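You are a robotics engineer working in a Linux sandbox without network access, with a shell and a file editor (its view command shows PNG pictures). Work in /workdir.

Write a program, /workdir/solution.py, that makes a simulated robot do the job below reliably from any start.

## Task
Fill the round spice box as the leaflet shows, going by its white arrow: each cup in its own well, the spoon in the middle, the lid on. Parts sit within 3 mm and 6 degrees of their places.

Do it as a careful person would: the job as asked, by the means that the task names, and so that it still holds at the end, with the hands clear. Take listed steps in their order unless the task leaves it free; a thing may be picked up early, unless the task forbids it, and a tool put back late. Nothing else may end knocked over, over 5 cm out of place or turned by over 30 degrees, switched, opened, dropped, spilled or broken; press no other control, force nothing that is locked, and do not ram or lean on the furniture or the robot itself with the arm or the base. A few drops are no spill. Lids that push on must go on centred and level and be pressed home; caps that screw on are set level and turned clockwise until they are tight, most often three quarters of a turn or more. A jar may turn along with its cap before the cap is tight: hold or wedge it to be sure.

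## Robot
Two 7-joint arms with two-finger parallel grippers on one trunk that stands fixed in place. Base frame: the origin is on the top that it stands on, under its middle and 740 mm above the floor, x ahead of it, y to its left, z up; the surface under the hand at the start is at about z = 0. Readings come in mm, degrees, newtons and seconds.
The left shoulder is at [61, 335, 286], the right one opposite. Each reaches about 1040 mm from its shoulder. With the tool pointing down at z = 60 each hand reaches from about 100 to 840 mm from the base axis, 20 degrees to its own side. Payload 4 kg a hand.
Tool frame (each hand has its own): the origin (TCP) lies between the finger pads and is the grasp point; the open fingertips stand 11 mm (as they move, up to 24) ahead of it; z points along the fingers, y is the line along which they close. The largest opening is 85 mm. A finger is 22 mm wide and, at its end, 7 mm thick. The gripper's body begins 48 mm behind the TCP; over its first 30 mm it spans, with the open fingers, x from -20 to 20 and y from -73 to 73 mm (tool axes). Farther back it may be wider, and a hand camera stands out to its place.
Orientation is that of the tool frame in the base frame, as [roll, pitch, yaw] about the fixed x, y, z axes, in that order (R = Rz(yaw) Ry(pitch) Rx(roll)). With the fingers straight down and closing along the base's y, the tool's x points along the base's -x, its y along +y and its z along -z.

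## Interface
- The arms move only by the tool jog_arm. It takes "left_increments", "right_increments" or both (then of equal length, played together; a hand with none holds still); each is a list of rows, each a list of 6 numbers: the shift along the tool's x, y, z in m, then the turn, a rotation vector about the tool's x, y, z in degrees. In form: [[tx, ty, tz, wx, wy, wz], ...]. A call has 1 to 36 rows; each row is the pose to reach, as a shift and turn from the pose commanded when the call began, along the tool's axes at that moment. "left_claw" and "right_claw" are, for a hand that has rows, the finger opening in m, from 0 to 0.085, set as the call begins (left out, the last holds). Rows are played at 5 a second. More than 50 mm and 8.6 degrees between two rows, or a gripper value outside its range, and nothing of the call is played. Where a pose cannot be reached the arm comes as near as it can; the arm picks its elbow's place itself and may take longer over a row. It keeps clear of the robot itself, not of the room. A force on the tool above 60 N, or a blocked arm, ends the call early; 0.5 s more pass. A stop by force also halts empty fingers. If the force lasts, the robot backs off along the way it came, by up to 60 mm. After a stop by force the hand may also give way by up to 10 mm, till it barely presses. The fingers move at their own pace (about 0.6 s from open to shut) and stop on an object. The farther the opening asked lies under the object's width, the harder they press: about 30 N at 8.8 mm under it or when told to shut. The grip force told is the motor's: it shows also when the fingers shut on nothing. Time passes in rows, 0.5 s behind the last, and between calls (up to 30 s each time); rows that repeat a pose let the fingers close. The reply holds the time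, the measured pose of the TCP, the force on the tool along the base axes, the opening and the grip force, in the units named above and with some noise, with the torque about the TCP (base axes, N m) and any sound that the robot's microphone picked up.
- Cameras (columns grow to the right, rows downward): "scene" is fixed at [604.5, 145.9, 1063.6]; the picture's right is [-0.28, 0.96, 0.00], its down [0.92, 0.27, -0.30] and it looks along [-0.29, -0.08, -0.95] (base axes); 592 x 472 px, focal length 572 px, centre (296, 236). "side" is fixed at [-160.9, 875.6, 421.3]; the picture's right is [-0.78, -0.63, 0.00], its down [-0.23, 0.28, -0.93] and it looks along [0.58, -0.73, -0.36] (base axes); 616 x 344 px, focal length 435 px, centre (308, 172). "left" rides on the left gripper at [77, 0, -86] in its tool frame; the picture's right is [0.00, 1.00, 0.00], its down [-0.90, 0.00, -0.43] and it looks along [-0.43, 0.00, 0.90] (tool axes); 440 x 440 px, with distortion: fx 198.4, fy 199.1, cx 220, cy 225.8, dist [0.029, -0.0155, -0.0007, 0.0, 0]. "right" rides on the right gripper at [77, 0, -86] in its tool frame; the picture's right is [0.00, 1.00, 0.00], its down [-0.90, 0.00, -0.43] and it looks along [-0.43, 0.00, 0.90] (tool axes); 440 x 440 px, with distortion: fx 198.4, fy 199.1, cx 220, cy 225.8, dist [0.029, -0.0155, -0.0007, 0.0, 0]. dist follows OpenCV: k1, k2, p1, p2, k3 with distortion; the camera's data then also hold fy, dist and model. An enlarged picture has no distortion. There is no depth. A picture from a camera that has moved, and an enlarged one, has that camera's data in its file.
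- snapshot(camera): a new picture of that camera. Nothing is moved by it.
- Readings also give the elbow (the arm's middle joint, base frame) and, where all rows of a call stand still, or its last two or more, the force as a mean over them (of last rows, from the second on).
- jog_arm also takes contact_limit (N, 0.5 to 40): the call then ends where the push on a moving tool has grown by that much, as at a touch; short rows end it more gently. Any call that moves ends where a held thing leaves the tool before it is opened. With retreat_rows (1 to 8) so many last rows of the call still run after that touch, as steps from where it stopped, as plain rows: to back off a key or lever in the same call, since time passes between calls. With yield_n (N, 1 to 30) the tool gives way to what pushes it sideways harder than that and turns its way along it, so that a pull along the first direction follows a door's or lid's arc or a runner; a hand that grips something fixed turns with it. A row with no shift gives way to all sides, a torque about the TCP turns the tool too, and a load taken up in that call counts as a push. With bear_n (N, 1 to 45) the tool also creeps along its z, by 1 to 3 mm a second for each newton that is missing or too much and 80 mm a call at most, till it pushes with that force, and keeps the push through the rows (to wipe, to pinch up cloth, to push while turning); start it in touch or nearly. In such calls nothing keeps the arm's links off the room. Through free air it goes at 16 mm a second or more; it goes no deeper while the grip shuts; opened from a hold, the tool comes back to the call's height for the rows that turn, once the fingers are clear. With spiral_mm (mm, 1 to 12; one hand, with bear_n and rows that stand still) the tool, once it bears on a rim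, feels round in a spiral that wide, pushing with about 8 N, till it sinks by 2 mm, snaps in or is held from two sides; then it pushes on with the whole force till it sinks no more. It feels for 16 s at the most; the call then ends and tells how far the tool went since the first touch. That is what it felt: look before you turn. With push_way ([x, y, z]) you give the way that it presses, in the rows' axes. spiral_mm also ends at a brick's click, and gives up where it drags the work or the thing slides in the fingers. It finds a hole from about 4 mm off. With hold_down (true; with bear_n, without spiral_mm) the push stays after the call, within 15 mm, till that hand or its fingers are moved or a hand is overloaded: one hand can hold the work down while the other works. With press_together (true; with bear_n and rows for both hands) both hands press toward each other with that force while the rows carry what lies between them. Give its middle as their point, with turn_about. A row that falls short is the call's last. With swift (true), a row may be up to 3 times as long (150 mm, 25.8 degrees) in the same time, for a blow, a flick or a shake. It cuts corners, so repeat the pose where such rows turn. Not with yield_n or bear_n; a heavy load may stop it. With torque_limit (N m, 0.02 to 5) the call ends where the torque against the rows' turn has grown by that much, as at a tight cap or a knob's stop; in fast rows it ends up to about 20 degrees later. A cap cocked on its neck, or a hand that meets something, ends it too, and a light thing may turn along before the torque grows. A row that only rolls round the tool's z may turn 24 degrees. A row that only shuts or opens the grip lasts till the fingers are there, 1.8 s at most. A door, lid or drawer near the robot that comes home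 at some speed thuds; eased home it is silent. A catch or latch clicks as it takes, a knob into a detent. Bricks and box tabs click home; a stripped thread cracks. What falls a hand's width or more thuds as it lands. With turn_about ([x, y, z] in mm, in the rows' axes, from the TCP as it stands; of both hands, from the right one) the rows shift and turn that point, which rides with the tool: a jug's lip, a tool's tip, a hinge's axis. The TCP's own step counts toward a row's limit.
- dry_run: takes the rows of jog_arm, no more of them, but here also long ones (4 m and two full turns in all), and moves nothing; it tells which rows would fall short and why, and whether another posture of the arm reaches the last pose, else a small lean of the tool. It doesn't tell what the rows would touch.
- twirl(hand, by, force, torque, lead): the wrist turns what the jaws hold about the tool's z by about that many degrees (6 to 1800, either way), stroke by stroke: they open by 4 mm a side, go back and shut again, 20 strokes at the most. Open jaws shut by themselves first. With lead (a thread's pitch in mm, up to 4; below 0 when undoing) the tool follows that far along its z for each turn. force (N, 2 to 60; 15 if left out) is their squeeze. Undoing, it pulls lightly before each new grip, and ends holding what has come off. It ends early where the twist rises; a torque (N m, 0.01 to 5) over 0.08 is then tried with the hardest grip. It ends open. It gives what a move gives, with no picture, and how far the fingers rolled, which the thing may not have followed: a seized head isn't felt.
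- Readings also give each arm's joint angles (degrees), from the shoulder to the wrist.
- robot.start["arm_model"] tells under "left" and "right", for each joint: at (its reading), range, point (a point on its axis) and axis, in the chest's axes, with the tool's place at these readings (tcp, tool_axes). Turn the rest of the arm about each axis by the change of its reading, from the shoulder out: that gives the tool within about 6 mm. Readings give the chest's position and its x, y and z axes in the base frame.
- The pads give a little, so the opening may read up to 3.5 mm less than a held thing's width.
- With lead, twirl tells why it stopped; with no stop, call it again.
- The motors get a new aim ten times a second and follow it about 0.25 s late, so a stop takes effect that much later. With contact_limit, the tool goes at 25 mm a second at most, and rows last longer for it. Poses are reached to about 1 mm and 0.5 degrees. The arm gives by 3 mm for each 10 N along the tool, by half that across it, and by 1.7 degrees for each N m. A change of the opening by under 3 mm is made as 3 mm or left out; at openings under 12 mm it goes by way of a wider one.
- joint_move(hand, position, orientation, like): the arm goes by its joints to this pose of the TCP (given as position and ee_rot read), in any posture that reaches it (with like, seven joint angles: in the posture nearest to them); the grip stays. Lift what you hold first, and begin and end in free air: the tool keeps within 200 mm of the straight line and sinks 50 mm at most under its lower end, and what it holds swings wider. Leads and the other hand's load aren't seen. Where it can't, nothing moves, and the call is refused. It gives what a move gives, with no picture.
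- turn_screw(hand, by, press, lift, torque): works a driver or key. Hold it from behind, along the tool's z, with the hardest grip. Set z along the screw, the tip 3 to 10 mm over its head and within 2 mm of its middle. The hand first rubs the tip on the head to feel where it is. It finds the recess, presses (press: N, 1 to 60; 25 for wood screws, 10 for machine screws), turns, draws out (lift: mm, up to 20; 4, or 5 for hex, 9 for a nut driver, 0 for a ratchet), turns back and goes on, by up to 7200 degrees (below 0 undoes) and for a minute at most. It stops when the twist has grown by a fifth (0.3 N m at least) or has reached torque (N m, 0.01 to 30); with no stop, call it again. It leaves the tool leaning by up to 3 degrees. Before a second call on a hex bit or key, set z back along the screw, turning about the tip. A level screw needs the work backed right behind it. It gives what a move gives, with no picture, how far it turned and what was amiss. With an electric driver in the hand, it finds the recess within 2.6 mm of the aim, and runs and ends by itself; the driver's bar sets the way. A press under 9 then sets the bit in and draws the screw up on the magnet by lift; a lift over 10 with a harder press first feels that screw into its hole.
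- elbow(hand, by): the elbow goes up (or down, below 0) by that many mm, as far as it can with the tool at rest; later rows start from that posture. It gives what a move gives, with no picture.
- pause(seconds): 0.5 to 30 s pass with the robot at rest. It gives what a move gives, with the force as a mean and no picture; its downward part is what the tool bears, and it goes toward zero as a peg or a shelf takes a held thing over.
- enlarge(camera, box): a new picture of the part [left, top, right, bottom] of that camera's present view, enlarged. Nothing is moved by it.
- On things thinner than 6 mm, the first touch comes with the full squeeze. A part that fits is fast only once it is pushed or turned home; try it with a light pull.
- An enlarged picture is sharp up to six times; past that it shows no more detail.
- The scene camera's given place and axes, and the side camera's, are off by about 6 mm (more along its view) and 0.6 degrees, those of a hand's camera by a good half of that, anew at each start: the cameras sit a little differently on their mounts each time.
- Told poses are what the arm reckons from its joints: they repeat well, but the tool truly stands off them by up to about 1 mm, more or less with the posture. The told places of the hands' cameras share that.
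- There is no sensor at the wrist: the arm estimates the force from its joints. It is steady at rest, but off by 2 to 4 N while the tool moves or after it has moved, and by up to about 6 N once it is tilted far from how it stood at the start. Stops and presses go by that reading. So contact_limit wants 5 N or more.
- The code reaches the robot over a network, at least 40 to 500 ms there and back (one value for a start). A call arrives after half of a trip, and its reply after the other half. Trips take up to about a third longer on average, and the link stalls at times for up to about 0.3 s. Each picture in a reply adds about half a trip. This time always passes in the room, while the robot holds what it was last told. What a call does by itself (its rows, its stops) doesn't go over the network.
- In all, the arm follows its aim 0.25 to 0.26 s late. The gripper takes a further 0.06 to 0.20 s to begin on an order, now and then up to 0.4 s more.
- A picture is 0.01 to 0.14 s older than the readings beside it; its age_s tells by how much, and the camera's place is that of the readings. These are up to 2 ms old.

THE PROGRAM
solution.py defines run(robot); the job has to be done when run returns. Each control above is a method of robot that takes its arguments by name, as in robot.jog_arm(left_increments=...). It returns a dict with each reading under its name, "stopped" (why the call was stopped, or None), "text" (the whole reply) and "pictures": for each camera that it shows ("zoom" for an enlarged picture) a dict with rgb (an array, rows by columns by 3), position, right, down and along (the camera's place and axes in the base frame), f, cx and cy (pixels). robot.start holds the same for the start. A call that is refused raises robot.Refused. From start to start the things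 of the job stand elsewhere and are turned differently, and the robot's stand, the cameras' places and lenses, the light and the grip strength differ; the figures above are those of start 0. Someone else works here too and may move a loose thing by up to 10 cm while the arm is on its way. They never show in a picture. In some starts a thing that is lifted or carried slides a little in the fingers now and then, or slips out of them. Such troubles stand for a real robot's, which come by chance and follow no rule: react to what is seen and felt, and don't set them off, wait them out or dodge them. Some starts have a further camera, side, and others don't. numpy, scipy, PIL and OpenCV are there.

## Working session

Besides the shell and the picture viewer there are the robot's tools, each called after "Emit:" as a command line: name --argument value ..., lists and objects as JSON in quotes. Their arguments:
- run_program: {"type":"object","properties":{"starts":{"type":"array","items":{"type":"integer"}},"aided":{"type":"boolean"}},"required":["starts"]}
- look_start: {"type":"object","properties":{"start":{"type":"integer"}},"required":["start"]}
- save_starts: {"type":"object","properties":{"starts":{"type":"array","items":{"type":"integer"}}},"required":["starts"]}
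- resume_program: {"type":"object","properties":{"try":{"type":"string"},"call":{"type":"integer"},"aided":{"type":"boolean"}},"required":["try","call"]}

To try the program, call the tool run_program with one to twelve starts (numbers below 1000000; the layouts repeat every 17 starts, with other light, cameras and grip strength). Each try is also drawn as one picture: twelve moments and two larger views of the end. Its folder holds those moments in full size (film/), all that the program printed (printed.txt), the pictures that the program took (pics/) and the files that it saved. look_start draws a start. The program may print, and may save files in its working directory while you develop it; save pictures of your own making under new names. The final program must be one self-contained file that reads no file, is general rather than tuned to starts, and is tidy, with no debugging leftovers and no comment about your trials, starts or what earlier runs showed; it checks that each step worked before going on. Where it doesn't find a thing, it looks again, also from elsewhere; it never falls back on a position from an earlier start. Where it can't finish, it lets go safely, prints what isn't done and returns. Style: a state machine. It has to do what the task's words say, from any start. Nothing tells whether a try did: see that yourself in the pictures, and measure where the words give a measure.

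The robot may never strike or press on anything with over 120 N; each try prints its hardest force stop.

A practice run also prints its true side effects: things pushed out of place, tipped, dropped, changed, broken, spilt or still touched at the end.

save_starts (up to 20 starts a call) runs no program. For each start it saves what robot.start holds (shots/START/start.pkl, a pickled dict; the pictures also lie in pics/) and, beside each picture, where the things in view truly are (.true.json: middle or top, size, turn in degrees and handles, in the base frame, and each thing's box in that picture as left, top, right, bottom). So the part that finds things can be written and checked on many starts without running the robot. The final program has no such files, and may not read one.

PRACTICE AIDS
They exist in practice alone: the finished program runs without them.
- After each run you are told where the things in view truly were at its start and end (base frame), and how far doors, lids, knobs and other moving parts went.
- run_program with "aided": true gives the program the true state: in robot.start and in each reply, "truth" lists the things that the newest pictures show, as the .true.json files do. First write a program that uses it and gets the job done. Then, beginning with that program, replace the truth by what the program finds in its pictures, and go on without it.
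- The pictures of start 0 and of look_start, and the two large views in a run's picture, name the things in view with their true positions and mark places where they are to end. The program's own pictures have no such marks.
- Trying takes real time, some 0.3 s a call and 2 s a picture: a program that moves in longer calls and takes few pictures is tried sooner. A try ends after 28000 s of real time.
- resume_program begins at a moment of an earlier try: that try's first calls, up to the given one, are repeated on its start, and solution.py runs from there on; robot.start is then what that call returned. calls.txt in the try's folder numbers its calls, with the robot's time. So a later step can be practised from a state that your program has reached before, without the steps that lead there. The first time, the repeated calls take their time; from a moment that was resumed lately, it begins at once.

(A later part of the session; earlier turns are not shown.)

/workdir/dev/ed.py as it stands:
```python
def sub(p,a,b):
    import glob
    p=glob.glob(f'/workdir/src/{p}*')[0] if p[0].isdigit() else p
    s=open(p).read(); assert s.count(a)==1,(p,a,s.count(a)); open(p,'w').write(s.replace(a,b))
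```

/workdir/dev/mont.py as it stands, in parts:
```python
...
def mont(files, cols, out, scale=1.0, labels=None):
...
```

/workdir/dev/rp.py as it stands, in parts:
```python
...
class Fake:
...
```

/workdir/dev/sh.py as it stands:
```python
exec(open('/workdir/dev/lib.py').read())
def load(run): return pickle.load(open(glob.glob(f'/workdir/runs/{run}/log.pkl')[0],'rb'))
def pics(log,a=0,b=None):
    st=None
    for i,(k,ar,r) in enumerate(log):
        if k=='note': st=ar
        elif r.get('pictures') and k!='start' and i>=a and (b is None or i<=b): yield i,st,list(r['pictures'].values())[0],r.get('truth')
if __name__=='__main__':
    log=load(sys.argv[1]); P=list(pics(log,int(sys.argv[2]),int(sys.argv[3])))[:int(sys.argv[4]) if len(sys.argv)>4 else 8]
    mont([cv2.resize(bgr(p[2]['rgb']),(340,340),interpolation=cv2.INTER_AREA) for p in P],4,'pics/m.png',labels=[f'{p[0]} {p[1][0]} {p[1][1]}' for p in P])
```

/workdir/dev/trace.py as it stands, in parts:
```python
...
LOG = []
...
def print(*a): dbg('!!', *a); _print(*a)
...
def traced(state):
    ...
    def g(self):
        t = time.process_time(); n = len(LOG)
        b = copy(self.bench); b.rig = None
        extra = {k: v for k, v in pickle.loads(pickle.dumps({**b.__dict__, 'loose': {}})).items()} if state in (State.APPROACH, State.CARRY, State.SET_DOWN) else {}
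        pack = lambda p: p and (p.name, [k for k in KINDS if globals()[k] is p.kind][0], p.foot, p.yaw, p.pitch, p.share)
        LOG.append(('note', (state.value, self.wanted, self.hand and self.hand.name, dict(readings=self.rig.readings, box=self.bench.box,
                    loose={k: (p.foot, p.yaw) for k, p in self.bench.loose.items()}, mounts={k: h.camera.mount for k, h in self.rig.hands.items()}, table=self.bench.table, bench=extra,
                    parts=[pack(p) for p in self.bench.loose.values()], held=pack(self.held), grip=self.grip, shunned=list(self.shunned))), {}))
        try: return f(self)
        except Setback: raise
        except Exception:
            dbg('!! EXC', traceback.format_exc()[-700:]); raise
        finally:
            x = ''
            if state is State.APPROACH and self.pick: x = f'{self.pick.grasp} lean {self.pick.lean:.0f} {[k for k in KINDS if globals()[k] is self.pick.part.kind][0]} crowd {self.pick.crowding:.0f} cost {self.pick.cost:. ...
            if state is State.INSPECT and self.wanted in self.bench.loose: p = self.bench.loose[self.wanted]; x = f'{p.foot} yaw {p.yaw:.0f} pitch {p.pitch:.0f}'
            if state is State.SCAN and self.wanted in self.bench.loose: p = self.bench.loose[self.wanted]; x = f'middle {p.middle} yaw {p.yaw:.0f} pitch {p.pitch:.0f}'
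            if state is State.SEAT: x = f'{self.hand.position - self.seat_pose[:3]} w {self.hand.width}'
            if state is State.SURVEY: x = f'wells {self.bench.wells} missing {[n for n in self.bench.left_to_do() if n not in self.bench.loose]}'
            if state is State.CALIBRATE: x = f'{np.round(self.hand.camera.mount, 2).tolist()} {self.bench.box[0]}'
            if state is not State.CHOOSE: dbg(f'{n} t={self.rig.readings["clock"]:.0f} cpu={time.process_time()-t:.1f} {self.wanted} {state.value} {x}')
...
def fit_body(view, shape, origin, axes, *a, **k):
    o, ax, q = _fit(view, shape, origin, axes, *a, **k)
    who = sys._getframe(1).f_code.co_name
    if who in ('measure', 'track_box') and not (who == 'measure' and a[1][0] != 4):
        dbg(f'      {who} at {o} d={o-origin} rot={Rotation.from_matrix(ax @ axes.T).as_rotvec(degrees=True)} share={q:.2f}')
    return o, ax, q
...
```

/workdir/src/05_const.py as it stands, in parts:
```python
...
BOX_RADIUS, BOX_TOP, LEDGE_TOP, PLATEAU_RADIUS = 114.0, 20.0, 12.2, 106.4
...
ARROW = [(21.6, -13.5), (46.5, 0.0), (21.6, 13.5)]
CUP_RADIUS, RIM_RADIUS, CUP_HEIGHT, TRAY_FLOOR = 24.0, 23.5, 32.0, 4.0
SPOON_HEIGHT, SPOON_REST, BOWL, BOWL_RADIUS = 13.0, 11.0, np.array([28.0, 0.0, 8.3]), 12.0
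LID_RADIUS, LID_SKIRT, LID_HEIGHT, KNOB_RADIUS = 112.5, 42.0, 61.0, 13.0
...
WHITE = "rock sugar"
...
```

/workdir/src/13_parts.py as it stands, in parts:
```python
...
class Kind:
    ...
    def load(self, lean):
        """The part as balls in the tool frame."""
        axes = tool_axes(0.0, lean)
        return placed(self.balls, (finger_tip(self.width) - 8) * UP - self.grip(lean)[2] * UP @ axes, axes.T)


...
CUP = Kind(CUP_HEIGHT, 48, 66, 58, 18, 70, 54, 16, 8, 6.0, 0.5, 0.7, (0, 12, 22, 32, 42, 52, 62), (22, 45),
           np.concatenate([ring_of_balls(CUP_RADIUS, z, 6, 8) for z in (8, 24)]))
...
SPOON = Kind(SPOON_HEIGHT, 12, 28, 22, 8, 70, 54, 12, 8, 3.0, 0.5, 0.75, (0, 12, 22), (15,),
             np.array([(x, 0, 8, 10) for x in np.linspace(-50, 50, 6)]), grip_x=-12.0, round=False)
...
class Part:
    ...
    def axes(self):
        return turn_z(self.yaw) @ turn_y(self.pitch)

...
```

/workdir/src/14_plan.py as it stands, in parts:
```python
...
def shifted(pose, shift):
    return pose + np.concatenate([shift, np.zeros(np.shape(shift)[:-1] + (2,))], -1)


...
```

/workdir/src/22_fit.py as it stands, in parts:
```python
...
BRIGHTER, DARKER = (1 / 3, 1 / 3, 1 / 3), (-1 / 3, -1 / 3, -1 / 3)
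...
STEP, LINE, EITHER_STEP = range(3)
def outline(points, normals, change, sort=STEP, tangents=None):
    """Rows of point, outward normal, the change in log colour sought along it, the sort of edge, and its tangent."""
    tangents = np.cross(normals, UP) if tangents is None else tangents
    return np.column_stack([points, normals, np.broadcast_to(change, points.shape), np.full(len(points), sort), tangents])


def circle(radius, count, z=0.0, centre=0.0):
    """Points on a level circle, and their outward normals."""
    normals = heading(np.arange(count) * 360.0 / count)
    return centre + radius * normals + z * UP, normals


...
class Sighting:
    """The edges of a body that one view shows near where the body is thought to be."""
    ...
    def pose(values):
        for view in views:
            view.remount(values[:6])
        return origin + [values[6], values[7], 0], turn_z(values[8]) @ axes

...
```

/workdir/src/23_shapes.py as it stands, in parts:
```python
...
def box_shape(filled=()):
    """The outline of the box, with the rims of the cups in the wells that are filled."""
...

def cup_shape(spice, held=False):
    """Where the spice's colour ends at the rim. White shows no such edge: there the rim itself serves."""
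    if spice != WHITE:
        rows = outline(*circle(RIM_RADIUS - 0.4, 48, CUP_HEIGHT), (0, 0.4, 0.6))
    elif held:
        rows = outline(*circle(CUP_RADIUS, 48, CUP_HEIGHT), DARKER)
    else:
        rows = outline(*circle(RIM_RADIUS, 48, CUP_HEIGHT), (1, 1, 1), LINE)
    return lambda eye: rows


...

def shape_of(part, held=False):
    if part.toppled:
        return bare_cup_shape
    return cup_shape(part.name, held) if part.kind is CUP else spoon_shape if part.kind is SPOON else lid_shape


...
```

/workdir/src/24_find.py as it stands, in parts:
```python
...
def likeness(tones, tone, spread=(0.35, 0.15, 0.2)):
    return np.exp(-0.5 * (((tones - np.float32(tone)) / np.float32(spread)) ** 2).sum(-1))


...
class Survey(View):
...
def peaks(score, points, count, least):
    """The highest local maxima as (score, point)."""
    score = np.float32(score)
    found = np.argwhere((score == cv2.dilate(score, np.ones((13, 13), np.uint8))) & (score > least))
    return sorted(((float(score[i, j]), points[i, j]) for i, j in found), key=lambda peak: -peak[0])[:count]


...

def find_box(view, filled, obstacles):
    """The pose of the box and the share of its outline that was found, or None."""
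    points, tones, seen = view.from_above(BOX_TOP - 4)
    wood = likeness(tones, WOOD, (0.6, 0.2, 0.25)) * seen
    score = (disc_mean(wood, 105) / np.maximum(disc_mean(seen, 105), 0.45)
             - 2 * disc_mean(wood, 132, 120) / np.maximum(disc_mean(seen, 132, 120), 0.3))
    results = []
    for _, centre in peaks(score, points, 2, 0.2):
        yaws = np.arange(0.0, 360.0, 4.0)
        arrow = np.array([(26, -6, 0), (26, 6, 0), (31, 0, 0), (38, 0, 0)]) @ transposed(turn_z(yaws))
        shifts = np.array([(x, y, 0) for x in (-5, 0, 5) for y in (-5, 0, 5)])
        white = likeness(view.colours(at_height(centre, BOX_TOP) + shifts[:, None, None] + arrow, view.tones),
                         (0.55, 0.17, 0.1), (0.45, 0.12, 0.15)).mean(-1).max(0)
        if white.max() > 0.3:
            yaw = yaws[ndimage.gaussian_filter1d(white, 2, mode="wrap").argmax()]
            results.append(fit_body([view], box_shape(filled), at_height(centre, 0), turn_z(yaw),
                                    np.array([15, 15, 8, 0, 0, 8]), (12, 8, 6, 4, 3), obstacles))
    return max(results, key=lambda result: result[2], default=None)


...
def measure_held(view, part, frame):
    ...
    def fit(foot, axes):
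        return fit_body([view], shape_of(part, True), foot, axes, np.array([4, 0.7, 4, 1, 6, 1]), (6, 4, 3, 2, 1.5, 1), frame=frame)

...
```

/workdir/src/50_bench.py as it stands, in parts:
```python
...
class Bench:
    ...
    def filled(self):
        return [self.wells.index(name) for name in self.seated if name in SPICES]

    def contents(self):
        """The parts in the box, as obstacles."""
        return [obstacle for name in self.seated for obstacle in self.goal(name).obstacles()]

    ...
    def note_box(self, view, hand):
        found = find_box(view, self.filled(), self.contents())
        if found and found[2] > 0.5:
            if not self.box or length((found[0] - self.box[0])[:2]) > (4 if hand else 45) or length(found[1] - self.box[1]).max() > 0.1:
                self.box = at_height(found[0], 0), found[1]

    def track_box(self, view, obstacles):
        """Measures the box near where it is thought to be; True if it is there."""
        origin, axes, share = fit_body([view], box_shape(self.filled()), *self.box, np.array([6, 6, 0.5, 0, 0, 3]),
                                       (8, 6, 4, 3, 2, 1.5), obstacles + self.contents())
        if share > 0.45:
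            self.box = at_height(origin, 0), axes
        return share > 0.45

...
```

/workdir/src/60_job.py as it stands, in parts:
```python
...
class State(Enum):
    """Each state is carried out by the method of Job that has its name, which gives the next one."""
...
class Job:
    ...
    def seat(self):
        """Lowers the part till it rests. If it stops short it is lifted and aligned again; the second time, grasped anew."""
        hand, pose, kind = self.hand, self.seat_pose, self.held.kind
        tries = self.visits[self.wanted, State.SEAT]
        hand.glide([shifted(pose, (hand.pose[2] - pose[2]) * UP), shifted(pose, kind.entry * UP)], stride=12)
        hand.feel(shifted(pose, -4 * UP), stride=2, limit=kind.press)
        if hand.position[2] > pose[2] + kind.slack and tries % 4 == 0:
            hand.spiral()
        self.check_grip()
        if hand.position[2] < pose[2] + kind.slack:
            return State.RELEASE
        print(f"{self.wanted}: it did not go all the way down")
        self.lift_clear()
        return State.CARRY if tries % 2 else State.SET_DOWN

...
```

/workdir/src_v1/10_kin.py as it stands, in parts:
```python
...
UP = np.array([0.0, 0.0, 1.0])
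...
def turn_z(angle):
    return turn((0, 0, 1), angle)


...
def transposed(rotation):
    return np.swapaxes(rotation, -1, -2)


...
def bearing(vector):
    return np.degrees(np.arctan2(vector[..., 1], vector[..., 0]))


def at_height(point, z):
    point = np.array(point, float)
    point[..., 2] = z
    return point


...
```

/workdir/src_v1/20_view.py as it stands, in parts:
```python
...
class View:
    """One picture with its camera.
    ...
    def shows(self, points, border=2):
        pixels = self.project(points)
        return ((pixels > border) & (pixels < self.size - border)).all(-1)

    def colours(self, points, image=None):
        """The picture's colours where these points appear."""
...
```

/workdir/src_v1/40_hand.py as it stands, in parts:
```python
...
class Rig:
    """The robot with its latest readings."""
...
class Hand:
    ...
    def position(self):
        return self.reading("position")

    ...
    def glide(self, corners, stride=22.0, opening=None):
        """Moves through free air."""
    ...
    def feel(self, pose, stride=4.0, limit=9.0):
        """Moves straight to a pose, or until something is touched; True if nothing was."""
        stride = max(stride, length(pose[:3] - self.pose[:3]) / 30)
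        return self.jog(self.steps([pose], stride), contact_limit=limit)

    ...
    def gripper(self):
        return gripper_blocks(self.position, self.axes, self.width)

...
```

View /workdir/pics/m.png

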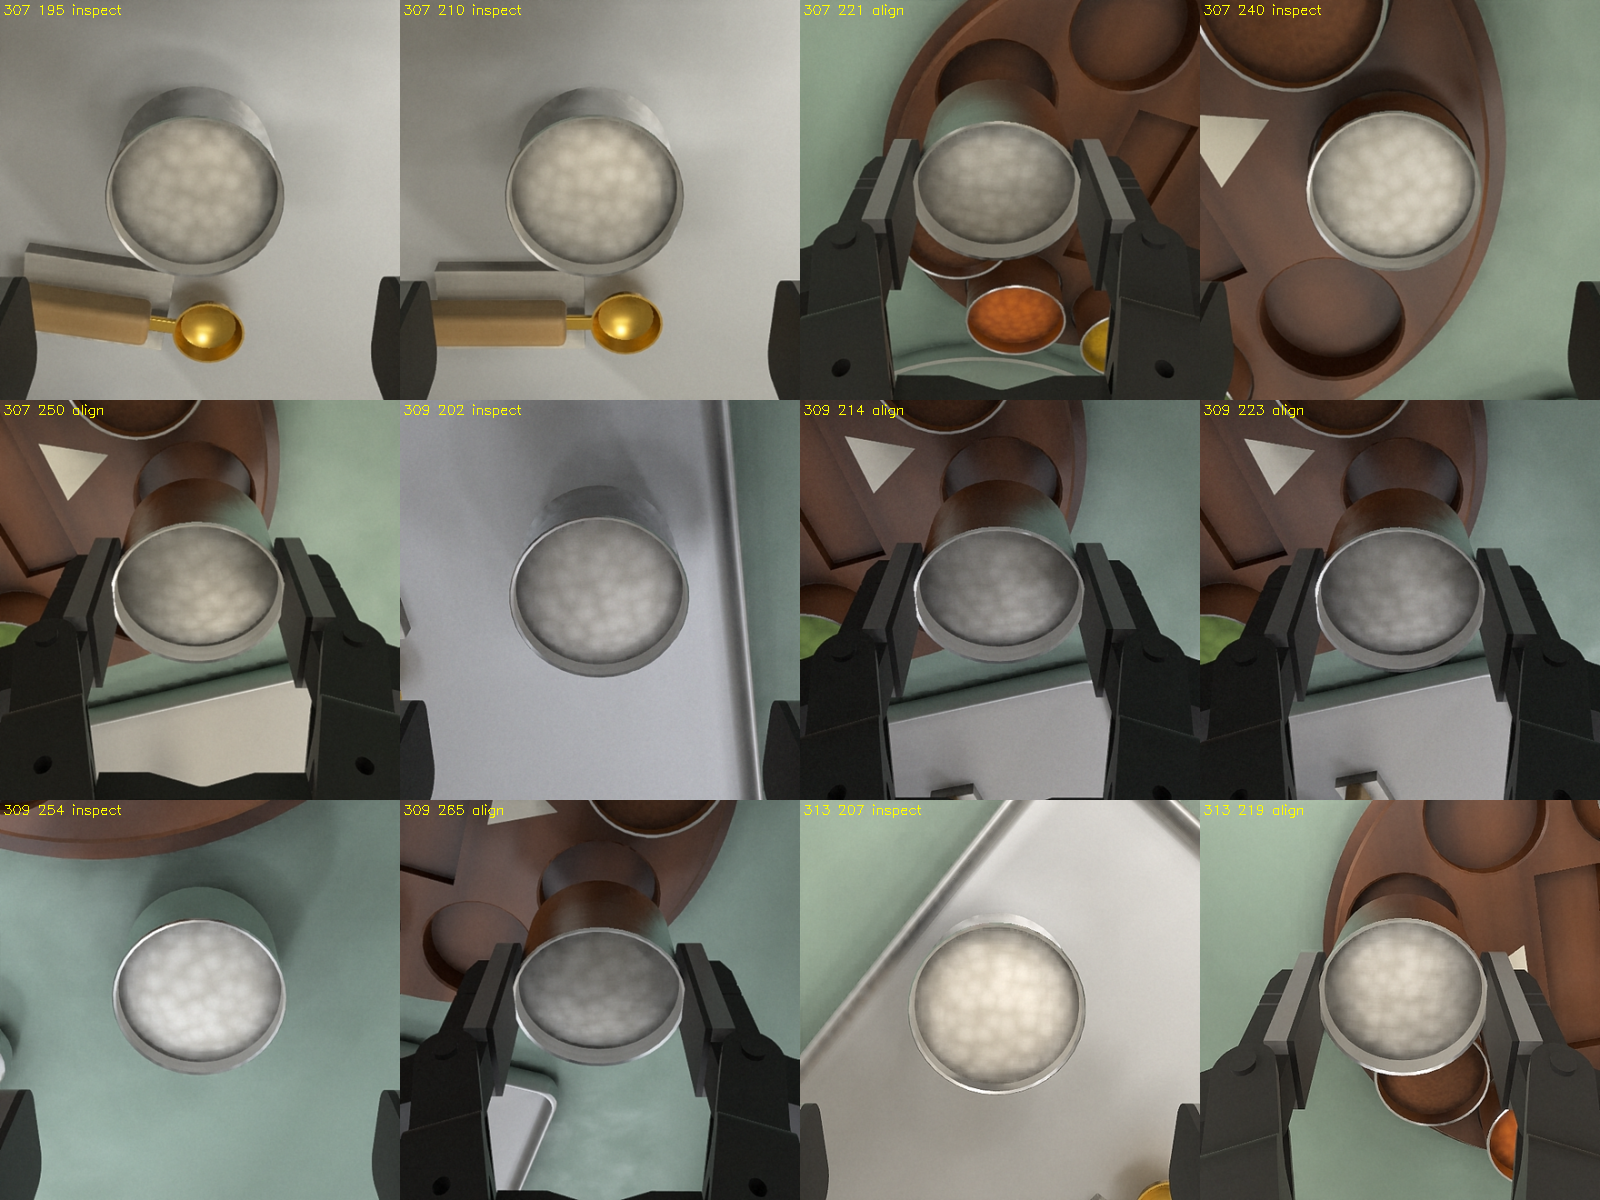

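```bash
cd /workdir; export OMP_NUM_THREADS=1; cat > dev/cwhite.py <<'E'
exec(open('/workdir/dev/rp.py').read())
out=[]
for d in sorted(sum([glob.glob(f'/workdir/runs/{a}*') for a in sys.argv[1:]],[])):
    run=d.split('/')[-1]
    try: log=load(run)
    except Exception: continue
    idx=[];
    for i,(k,a,r) in enumerate(log):
        if k=='note': st=a; n=0
        elif k=='enlarge':
            n+=1
            if st[1] in (WHITE,'cinnamon') and len(st)>3 and ((st[0] in('inspect','grasp') and n==1) or (st[0] in('align','verify') and n==2)) and r.get('truth'): idx.append(i)
    rig=Rig(Fake(log[0][2]))
    for i,(k,ar,r) in enumerate(log):
        if k=='note': st=ar
        elif k!='start':
            if 'left_position' in r: rig.readings=r
            if i in idx:
                h=rig.hands[ar['camera']]; t=[t for t in r['truth'] if t['name']==st[1]+' cup']
                if t and t[0]['tilt']<2: out.append((run,i,st[0],st[1],r['pictures']['zoom'],st[3]['mounts'][h.name],h.gripper(),np.array(t[0]['centre']),bearing(h.axes[:,1])+90))
pickle.dump(out,open('/workdir/dev/white.pkl','wb')); print(len(out))
E
python3 dev/cwhite.py 013 014 016 017 021 022 023; cat > dev/twhite.py <<'E'
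exec(open('/workdir/dev/rp.py').read())
D=pickle.load(open('/workdir/dev/white.pkl','rb'))
def inner(r,zs,r2,extra=None):
    def f(eye):
        p,n=circle(r,48); near=n@eye>r
        p=np.where(near[:,None],r2*n+32*UP,p+zs*UP)
        rows=outline(p,n,BRIGHTER)
        return rows if extra is None else np.concatenate([rows,extra])
    return f
def ev(name,shape,who=WHITE):
    rng=np.random.default_rng(0); R={}
    for run,i,st,n,pic,mount,grip,c,yaw in D:
        if n!=who: continue
        v=View(pic,mount,grip); foot=c-16*UP; fr=turn_z(yaw); g=foot+rng.normal(0,1.5,3)
        sh=shape(st=='align')
        if st=='align':
            f=(foot+fr@(rng.normal(0,1),0,rng.normal(0,2)),np.eye(3))
            for _ in range(2): *f,s=fit_body([v],sh,*f,np.array([4,.7,4,1,6,1]),(6,4,3,2,1.5,1),frame=fr)
        else:
            f=fit_body([v],sh,g,np.eye(3),np.array([5,5,6,2,2,5]),(6,4,3,2))[:2]
            *f,s=fit_body([v],sh,*f,np.array([5,5,6,2,2,5]),(4,3,2,1.5,1))
        top=f[0]+32*f[1][:,2]
        R.setdefault(st,[]).append([*((top-foot-32*UP)@fr),np.degrees(f[1][:,2]@fr[:,0]),s])
    for st,r in R.items():
        r=np.array(r); print(f'{name:14s}{st:8s}',len(r),'mean',np.round(r.mean(0),2),'sd',np.round(r.std(0),2),'minshare',round(r[:,4].min(),2))
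if __name__=='__main__':
    ev('cinnamon',lambda h:cup_shape('cinnamon'),'cinnamon'); ev('old',lambda h:cup_shape(WHITE,h))
    ev('inner',lambda h:inner(22.8,28.5,22.8))
E
python3 dev/twhite.py
```

```text
212
cinnamon      inspect  32 mean [0.14 0.07 0.37 0.03 1.  ] sd [0.62 0.67 0.29 0.13 0.01] minshare 0.96
cinnamon      align    42 mean [-0.1   0.02 -0.03  0.32  0.98] sd [0.57 0.55 0.54 0.64 0.04] minshare 0.76
cinnamon      verify   28 mean [ 0.23 -0.07  0.35  0.04  1.  ] sd [0.69 0.64 0.19 0.12 0.  ] minshare 0.98
cinnamon      grasp    9 mean [0.03 0.29 0.12 0.06 0.97] sd [0.43 0.62 0.17 0.12 0.04] minshare 0.9
old           inspect  35 mean [ 0.6  -0.07  1.24  0.2   0.84] sd [1.   0.64 1.89 0.29 0.06] minshare 0.71
old           align    28 mean [0.45 0.07 0.07 0.63 0.83] sd [0.63 0.58 0.64 0.96 0.1 ] minshare 0.65
old           verify   29 mean [0.68 0.19 1.72 0.03 0.94] sd [0.56 0.62 0.91 0.34 0.08] minshare 0.75
old           grasp    9 mean [ 0.69 -0.24  0.68  0.29  0.87] sd [0.55 0.74 2.53 0.31 0.07] minshare 0.73
inner         inspect  35 mean [ 0.76 -0.07  1.43 -0.06  0.87] sd [1.08 0.61 1.93 0.49 0.15] minshare 0.31
inner         align    28 mean [ 0.68  0.1  -0.14 -0.78  0.99] sd [0.62 0.66 1.21 1.74 0.02] minshare 0.92
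inner         verify   29 mean [ 0.68  0.14  0.26 -0.45  0.99] sd [0.55 0.65 0.45 0.32 0.01] minshare 0.96
inner         grasp    9 mean [ 0.86 -0.22  0.91 -0.33  0.85] sd [0.7  0.64 2.82 0.6  0.19] minshare 0.46
```

```bash
cd /workdir; export OMP_NUM_THREADS=1; cat > dev/twhite2.py <<'E'
__name__='x'
exec(open('/workdir/dev/twhite.py').read())
outer=outline(*circle(24,48,32),(0.5,0.5,0.5),EITHER_STEP)
ev('in+out',lambda h:inner(22.8,28.5,22.8,outer))
ev('in+out 29',lambda h:inner(22.8,29,23,outer))
ev('in+out 28',lambda h:inner(23,28,23,outer))
ims=[];labs=[]
for run,i,st,n,pic,mount,grip,c,yaw in D:
    if n==WHITE and st=='inspect':
        v=View(pic,mount,grip); foot=c-16*UP; sh=inner(22.8,28.5,22.8)
        f=fit_body([v],sh,foot,np.eye(3),np.array([5,5,6,2,2,5]),(6,4,3,2))[:2]
        *f,s=fit_body([v],sh,*f,np.array([5,5,6,2,2,5]),(4,3,2,1.5,1))
        if s<0.8 or abs(f[0][2]-foot[2])>2:
            im=bgr(pic['rgb']); S=Sighting(v,sh,*f,1,())
            for p in S.pixels: cv2.circle(im,tuple(np.round(p).astype(int).tolist()),1,(0,0,255),-1)
            h,w=im.shape[:2]; ims.append(cv2.resize(im[h//5:-h//5,w//5:-w//5],(360,360))); labs.append(f'{run[-3:]} {s:.2f} {f[0][2]-foot[2]:.1f}')
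mont(ims[:12],4,'/workdir/pics/m.png',labels=labs[:12])
E
python3 dev/twhite2.py
```

```text
in+out        inspect  35 mean [ 0.57 -0.09  0.48 -0.35  0.84] sd [0.78 0.59 0.65 0.32 0.08] minshare 0.67
in+out        align    28 mean [ 0.6   0.1  -0.22 -0.58  0.85] sd [0.53 0.66 1.02 1.45 0.08] minshare 0.62
in+out        verify   29 mean [ 0.73  0.14  0.82 -0.41  0.91] sd [0.56 0.64 0.62 0.5  0.08] minshare 0.74
in+out        grasp    9 mean [ 0.53 -0.16 -0.26 -0.67  0.83] sd [0.34 0.64 0.61 0.34 0.07] minshare 0.7
in+out 29     inspect  35 mean [ 0.38 -0.1   0.05 -0.34  0.82] sd [0.71 0.59 0.86 0.43 0.07] minshare 0.65
in+out 29     align    28 mean [ 0.35  0.11 -0.64 -0.68  0.82] sd [0.48 0.64 1.1  1.76 0.09] minshare 0.58
in+out 29     verify   29 mean [ 0.53  0.14  0.57 -0.34  0.87] sd [0.49 0.64 0.86 0.68 0.08] minshare 0.75
in+out 29     grasp    9 mean [ 0.27 -0.16 -0.33 -0.4   0.77] sd [0.34 0.65 1.05 0.4  0.06] minshare 0.7
in+out 28     inspect  35 mean [ 0.39 -0.09  0.05 -0.4   0.84] sd [0.7  0.59 0.61 0.35 0.07] minshare 0.7
in+out 28     align    28 mean [ 0.25  0.11 -0.73 -0.61  0.89] sd [0.41 0.67 0.46 0.7  0.07] minshare 0.71
in+out 28     verify   29 mean [ 0.52  0.14  0.43 -0.45  0.92] sd [0.5  0.64 0.6  0.51 0.07] minshare 0.76
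in+out 28     grasp    9 mean [ 0.25 -0.17 -0.52 -0.72  0.83] sd [0.3  0.64 0.63 0.29 0.05] minshare 0.77
```

View /workdir/pics/m.png

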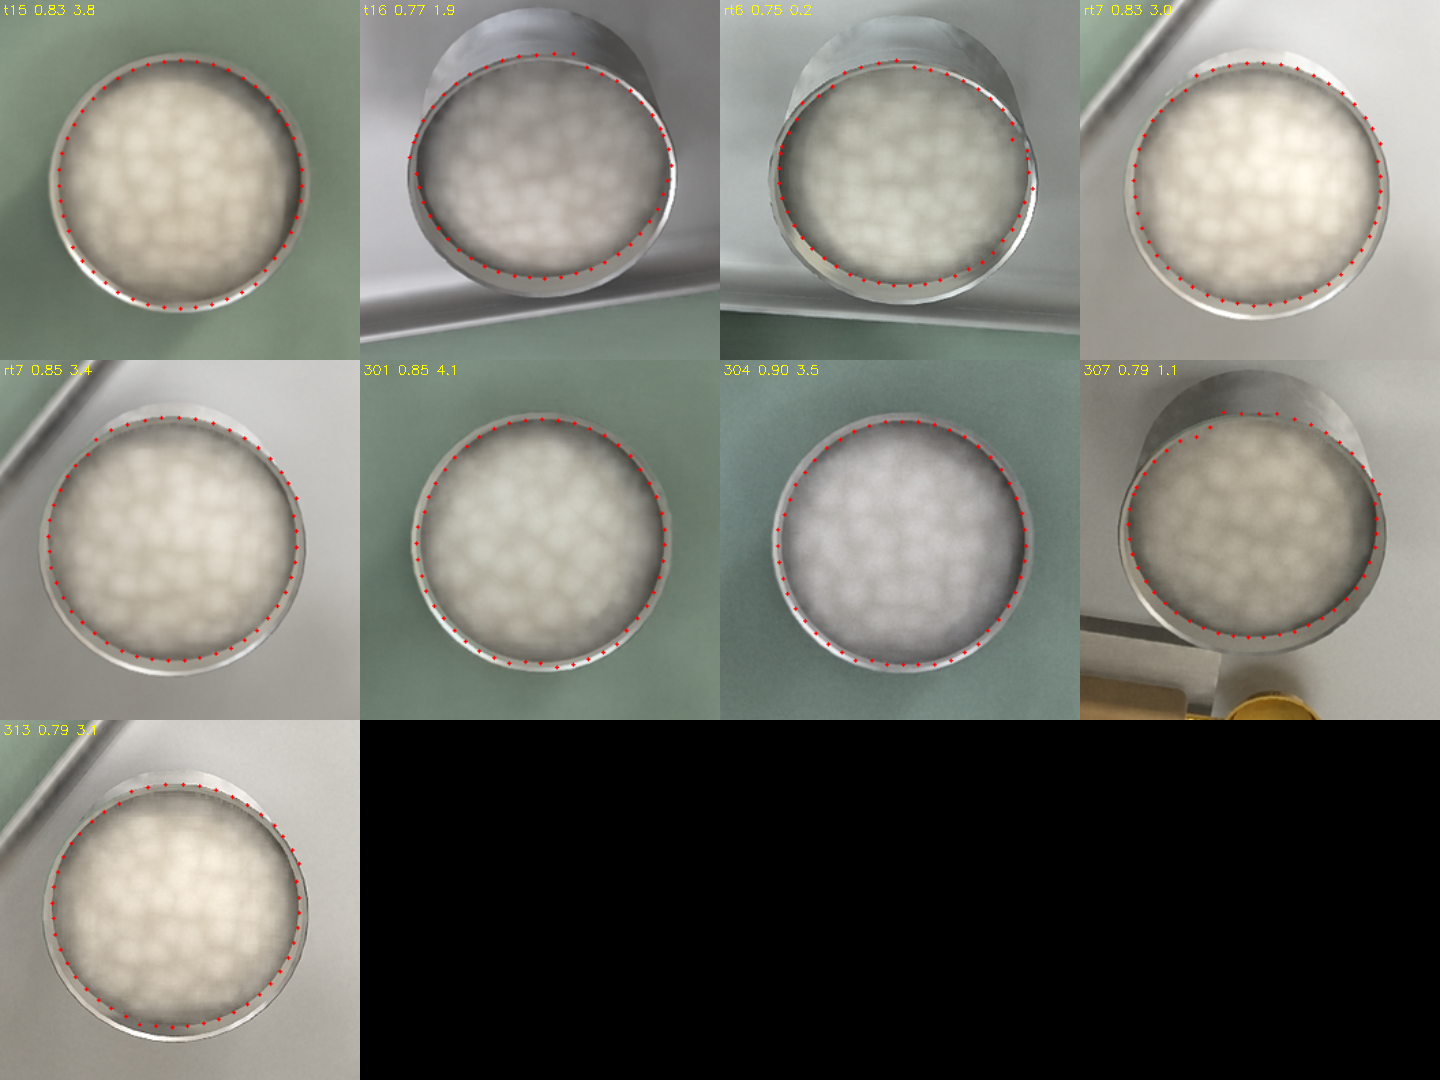

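```bash
cd /workdir; export OMP_NUM_THREADS=1; python3 - <<'E'
exec(open('dev/ed.py').read())
sub('23','''def cup_shape(spice, held=False):
    """Where the spice's colour ends at the rim. White shows no such edge: there the rim itself serves."""
    if spice != WHITE:
        rows = outline(*circle(RIM_RADIUS - 0.4, 48, CUP_HEIGHT), (0, 0.4, 0.6))
    elif held:
        rows = outline(*circle(CUP_RADIUS, 48, CUP_HEIGHT), DARKER)
    else:
        rows = outline(*circle(RIM_RADIUS, 48, CUP_HEIGHT), (1, 1, 1), LINE)
    return lambda eye: rows
''','''def cup_shape(eye):
    """Where the spice's colour, which the inner wall mirrors, ends at the rim."""
    return outline(*circle(INNER_RADIUS, 48, CUP_HEIGHT), (0, 0.4, 0.6))


def white_cup_shape(eye):
    """The shaded border of the white spice, and the outer edge of the rim."""
    points, normals = circle(INNER_RADIUS, 48, SPICE_LEVEL)
    points[normals @ eye > INNER_RADIUS, 2] = CUP_HEIGHT
    return np.concatenate([outline(points, normals, BRIGHTER), outline(*circle(CUP_RADIUS, 48, CUP_HEIGHT), (0.5, 0.5, 0.5), EITHER_STEP)])
''')
sub('23','''def shape_of(part, held=False):
    if part.toppled:
        return bare_cup_shape
    return cup_shape(part.name, held) if part.kind is CUP else spoon_shape if part.kind is SPOON else lid_shape
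''','''def shape_of(part):
    return bare_cup_shape if part.toppled else {WHITE: white_cup_shape, "spoon": spoon_shape, "lid": lid_shape}.get(part.name, cup_shape)
''')
sub('05','''CUP_RADIUS, RIM_RADIUS, CUP_HEIGHT, TRAY_FLOOR = 24.0, 23.5, 32.0, 4.0
''','''CUP_RADIUS, RIM_RADIUS, INNER_RADIUS, CUP_HEIGHT, SPICE_LEVEL, TRAY_FLOOR = 24.0, 23.5, 23.05, 32.0, 27.7, 4.0
''')
sub('24','shape_of(part, True), foot, axes, np.array([4, 0.7, 4, 1, 6, 1])','shape_of(part), foot, axes, np.array([3, 0.7, 4, 1, 6, 1])')
sub('24','''def find_box(view, filled, obstacles):
    """The pose of the box and the share of its outline that was found, or None."""
''','''def fit_box(view, filled, origin, axes, sigmas, reaches, obstacles):
    """The pose of the box near a guess, turned by some wells if that fits clearly better, and the share of its outline found."""
    shape = box_shape(filled)
    origin, axes, share = fit_body([view], shape, origin, axes, sigmas, reaches, obstacles)
    turned = [fit_body([view], shape, origin, turn_z(yaw) @ axes, sigmas / 6, reaches[-1:], obstacles) for yaw in range(45, 360, 45)]
    best = max(turned, key=lambda fit: fit[2])
    return best if best[2] > share + 0.12 else (origin, axes, share)


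def find_box(view, filled, obstacles, known):
    """The pose of the box and the share of its outline that was found, or None. A known pose is kept unless another is clearly better."""
''')
sub('24','''    results = []
    for _, centre in peaks(score, points, 2, 0.2):
        yaws = np.arange(0.0, 360.0, 4.0)
        arrow = np.array([(26, -6, 0), (26, 6, 0), (31, 0, 0), (38, 0, 0)]) @ transposed(turn_z(yaws))
        shifts = np.array([(x, y, 0) for x in (-5, 0, 5) for y in (-5, 0, 5)])
        white = likeness(view.colours(at_height(centre, BOX_TOP) + shifts[:, None, None] + arrow, view.tones),
                         (0.55, 0.17, 0.1), (0.45, 0.12, 0.15)).mean(-1).max(0)
        if white.max() > 0.3:
            yaw = yaws[ndimage.gaussian_filter1d(white, 2, mode="wrap").argmax()]
            results.append(fit_body([view], box_shape(filled), at_height(centre, 0), turn_z(yaw),
                                    np.array([15, 15, 8, 0, 0, 8]), (12, 8, 6, 4, 3), obstacles))
    return max(results, key=lambda result: result[2], default=None)
''','''    yaws, guesses = np.arange(0.0, 360.0, 4.0), []
    arrow = np.array([(26, -6, 0), (26, 6, 0), (31, 0, 0), (38, 0, 0)]) @ transposed(turn_z(yaws))
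    shifts = np.array([(x, y, 0) for x in (-5, 0, 5) for y in (-5, 0, 5)])
    for _, centre in peaks(score, points, 2, 0.2):
        spots = at_height(centre, BOX_TOP) + shifts[:, None, None] + arrow
        white = likeness(view.colours(spots, view.tones), (0.55, 0.17, 0.1), (0.45, 0.12, 0.15)).mean(-1) * view.shows(spots, 15).all(-1)
        if white.max() > 0.3:
            guesses.append((at_height(centre, 0), turn_z(yaws[ndimage.gaussian_filter1d(white.max(0), 2, mode="wrap").argmax()])))
    fits = [fit_box(view, filled, *guess, np.array([15, 15, 8, 0, 0, 8]), (12, 8, 6, 4, 3), obstacles)
            for guess in guesses + [known] * bool(known and guesses)]
    return max(fits, key=lambda fit: fit[2] + 0.12 * bool(known and fit is fits[-1]), default=None)
''')
sub('50','find_box(view, self.filled(), self.contents())','find_box(view, self.filled(), self.contents(), self.box)')
sub('50','''        origin, axes, share = fit_body([view], box_shape(self.filled()), *self.box, np.array([6, 6, 0.5, 0, 0, 3]),
                                       (8, 6, 4, 3, 2, 1.5), obstacles + self.contents())
''','''        origin, axes, share = fit_box(view, self.filled(), *self.box, np.array([6, 6, 0.5, 0, 0, 3]), (8, 6, 4, 3, 2, 1.5),
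                                      obstacles + self.contents())
''')
sub('60','''        hand.glide([shifted(pose, (hand.pose[2] - pose[2]) * UP), shifted(pose, kind.entry * UP)], stride=12)
        hand.feel(shifted(pose, -4 * UP), stride=2, limit=kind.press)
''','''        hand.glide([shifted(pose, (hand.pose[2] - pose[2]) * UP)])
        if hand.feel(shifted(pose, kind.entry * UP), stride=5):
            hand.feel(shifted(pose, -4 * UP), stride=2, limit=kind.press)
''')
sub('60','hand.position[2] > pose[2] + kind.slack and tries % 4 == 0','kind.slack < hand.position[2] - pose[2] < kind.entry and tries % 4 == 0')
sub('dev/trace.py',"""if who in ('measure', 'track_box')""","""if who in ('measure',) or (who == 'fit_box' and sys._getframe(2).f_code.co_name == 'track_box')""")
sub('dev/trace.py',"""            if state is State.SEAT: x = f'{self.hand.position - self.seat_pose[:3]} w {self.hand.width}'""","""            if state is State.SEAT: x = f'{min([np.array(r[self.hand.name + "_position"]) for k, a, r in LOG[n:] if k == "jog_arm"], key=lambda p: p[2]) - self.seat_pose[:3]} w {self.hand.width}'""")
E
grep -n "if who in" dev/trace.py; cat src/20_view.py | sed -n 1,73p; cat dev/slight.py | head -30; grep -A12 "spoon carry" runs/023_start308/out.txt | cut -c1-150
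```

```text
53:    if who in ('measure',) or (who == 'fit_box' and sys._getframe(2).f_code.co_name == 'track_box') and not (who == 'measure' and a[1][0] != 4):


# ---------------------------------------------------------------- pictures

class View:
    """One picture with its camera.

    `mount` corrects the told camera by a shift and a turn in its own axes; `blocking` are obstacles in its way.
    """

    def __init__(self, picture, mount=(0,) * 6, blocking=()):
        self.image = np.asarray(picture["rgb"], np.float32)
        self.told_position = np.array(picture["position"], float)
        self.told_axes = Rotation.from_matrix(np.array([picture[k] for k in ("right", "down", "along")]).T).as_matrix()
        self.focal = np.array([picture["f"], picture.get("fy", picture["f"])], float)
        self.centre = np.array([picture["cx"], picture["cy"]], float)
        self.distortion = np.array(picture.get("dist", np.zeros(5)), float)
        self.size = np.array(self.image.shape[1::-1])
        self.blocking = list(blocking)
        self.remount(mount)

    def remount(self, mount):
        self.mount = mount
        self.position = self.told_position + self.told_axes @ np.asarray(mount[:3], float)
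        self.axes = self.told_axes @ Rotation.from_rotvec(mount[3:], degrees=True).as_matrix()

    def carried(self, origin, axes):
        """This camera, once the frame that it is given in has moved to this pose."""
        view = copy(self)
        view.told_position, view.told_axes = origin + axes @ self.told_position, axes @ self.told_axes
        view.remount(self.mount)
        return view

    def window(self, point, radius):
        """The square of the picture that shows this far round a point."""
        half = np.clip(radius / self.grain(point), 20, self.size.min() / 2 - 1)
        middle = np.clip(self.project(point), half, self.size - half)
        return [int(pixel) for pixel in (*(middle - half), *(middle + half))]

    def project(self, points):
        local = (np.asarray(points, float) - self.position) @ self.axes
        x, y = np.moveaxis(local[..., :2] / np.maximum(local[..., 2:], 1e-3), -1, 0)
        k1, k2, p1, p2, k3 = self.distortion
        r = np.minimum(x * x + y * y, 3.0)
        gain = 1 + r * (k1 + r * (k2 + r * k3))
        bent = [x * gain + 2 * p1 * x * y + p2 * (r + 2 * x * x), y * gain + p1 * (r + 2 * y * y) + 2 * p2 * x * y]
        return np.stack(bent, -1) * self.focal + self.centre

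    def rays(self, pixels):
        pixels = np.asarray(pixels, float)
        flat = cv2.undistortPoints(((pixels - self.centre) / self.focal).reshape(-1, 1, 2), np.eye(3), self.distortion)
        return np.concatenate([flat.reshape(pixels.shape), np.ones(pixels.shape[:-1] + (1,))], -1) @ self.axes.T

    def on_level(self, pixels, z):
        rays = self.rays(pixels)
        return self.position + rays * (z - self.position[2]) / np.minimum(rays[..., 2:], -1e-3)

    def shows(self, points, border=2):
        pixels = self.project(points)
        return ((pixels > border) & (pixels < self.size - border)).all(-1)

    def colours(self, points, image=None):
        """The picture's colours where these points appear."""
        image = self.image if image is None else image
        pixels = np.clip(self.project(points) - 0.5, -5, self.size + 5).astype(np.float32)
        count = pixels.size // 2
        table = np.resize(pixels, (-(-count // 1024), 1024, 2))
        found = cv2.remap(image, table, None, cv2.INTER_LINEAR, borderMode=cv2.BORDER_REPLICATE)
        return found.reshape((-1,) + image.shape[2:])[:count].reshape(pixels.shape[:-1] + image.shape[2:])

    def grain(self, points):
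        """Millimetres per pixel at these points."""
        return (np.asarray(points) - self.position) @ self.axes[:, 2] / self.focal[0]
import pickle,glob,numpy as np
from collections import defaultdict
np.set_printoptions(precision=2,suppress=True)
O=[r for f in glob.glob('/tmp/light_*.pkl') for r in pickle.load(open(f,'rb'))]
print('useless',[(s,c) for s,c,n,*_ in O if n=='useless'])
D=defaultdict(list)
for r in O: D[r[2]].append(r)
for n,R in D.items():
    if n=='useless': continue
    V=[r for r in R if r[3]>=0]; thr=0.5 if n in('box','panel') else 0.4
    miss=[(r[0],r[1][0]) for r in V if r[3]<=thr]; wrong=[(r[0],r[1][0]) for r in R if r[4]>max(r[3],thr)]
    print(n,len(V),'median',round(float(np.median([r[3] for r in V])),2),'miss',' '.join(f'{a}{b}' for a,b in sorted(miss)),'| wrong',' '.join(f'{a}{b}' for a,b in sorted(wrong)))
283 t=358 cpu=0.6 spoon carry 
      track_box at [389.8 -15.8  -0. ] d=[-0.7 -0.2 -0. ] rot=[-0.   0.   0.6] share=0.14
      track_box at [389.8 -15.8  -0. ] d=[-0.7 -0.2 -0. ] rot=[-0.   0.   0.6] share=0.14
286 t=358 cpu=1.6 spoon align 
290 t=364 cpu=0.4 spoon carry 
      track_box at [348.3 -48.4   0.1] d=[-5.   3.9  0.1] rot=[ 0.   0.  -0.3] share=0.87
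      held at [353.3 -53.5  51.9] d=[-0.7  0.2 -1.6] rot=[-0.   2.8  0.1]
292 t=364 cpu=0.2 spoon align 
295 t=369 cpu=0.0 spoon seat [ 0.1 -0.6 -0.5] w 12.0
298 t=373 cpu=0.0 spoon release 
      track_box at [348.3 -48.1   0.1] d=[-0.1  0.3  0.1] rot=[0. 0. 0.] share=0.91
      measure at [348.8 -48.7  14. ] d=[-0.  -0.2 -0.4] rot=[-0.4  0.1  0.1] share=0.99
301 t=373 cpu=0.3 spoon verify 
307 t=405 cpu=3.2 lid calibrate [-0.77, -1.1, -4.2, 0.19, 0.01, 0.03] [348.6 -48.5   0. ]
321 t=412 cpu=1.3 lid approach [ 381.4 -312.5   70.   290.     0. ] lean 0 LID crowd 3 cost 38
      measure at [ 378.2 -312.6    0.5] d=[ 0. -0.  0.] rot=[ 0. -0. -0.] share=0.89
324 t=412 cpu=0.6 lid inspect [ 378.2 -312.5    0.5] yaw 80 pitch 0
```

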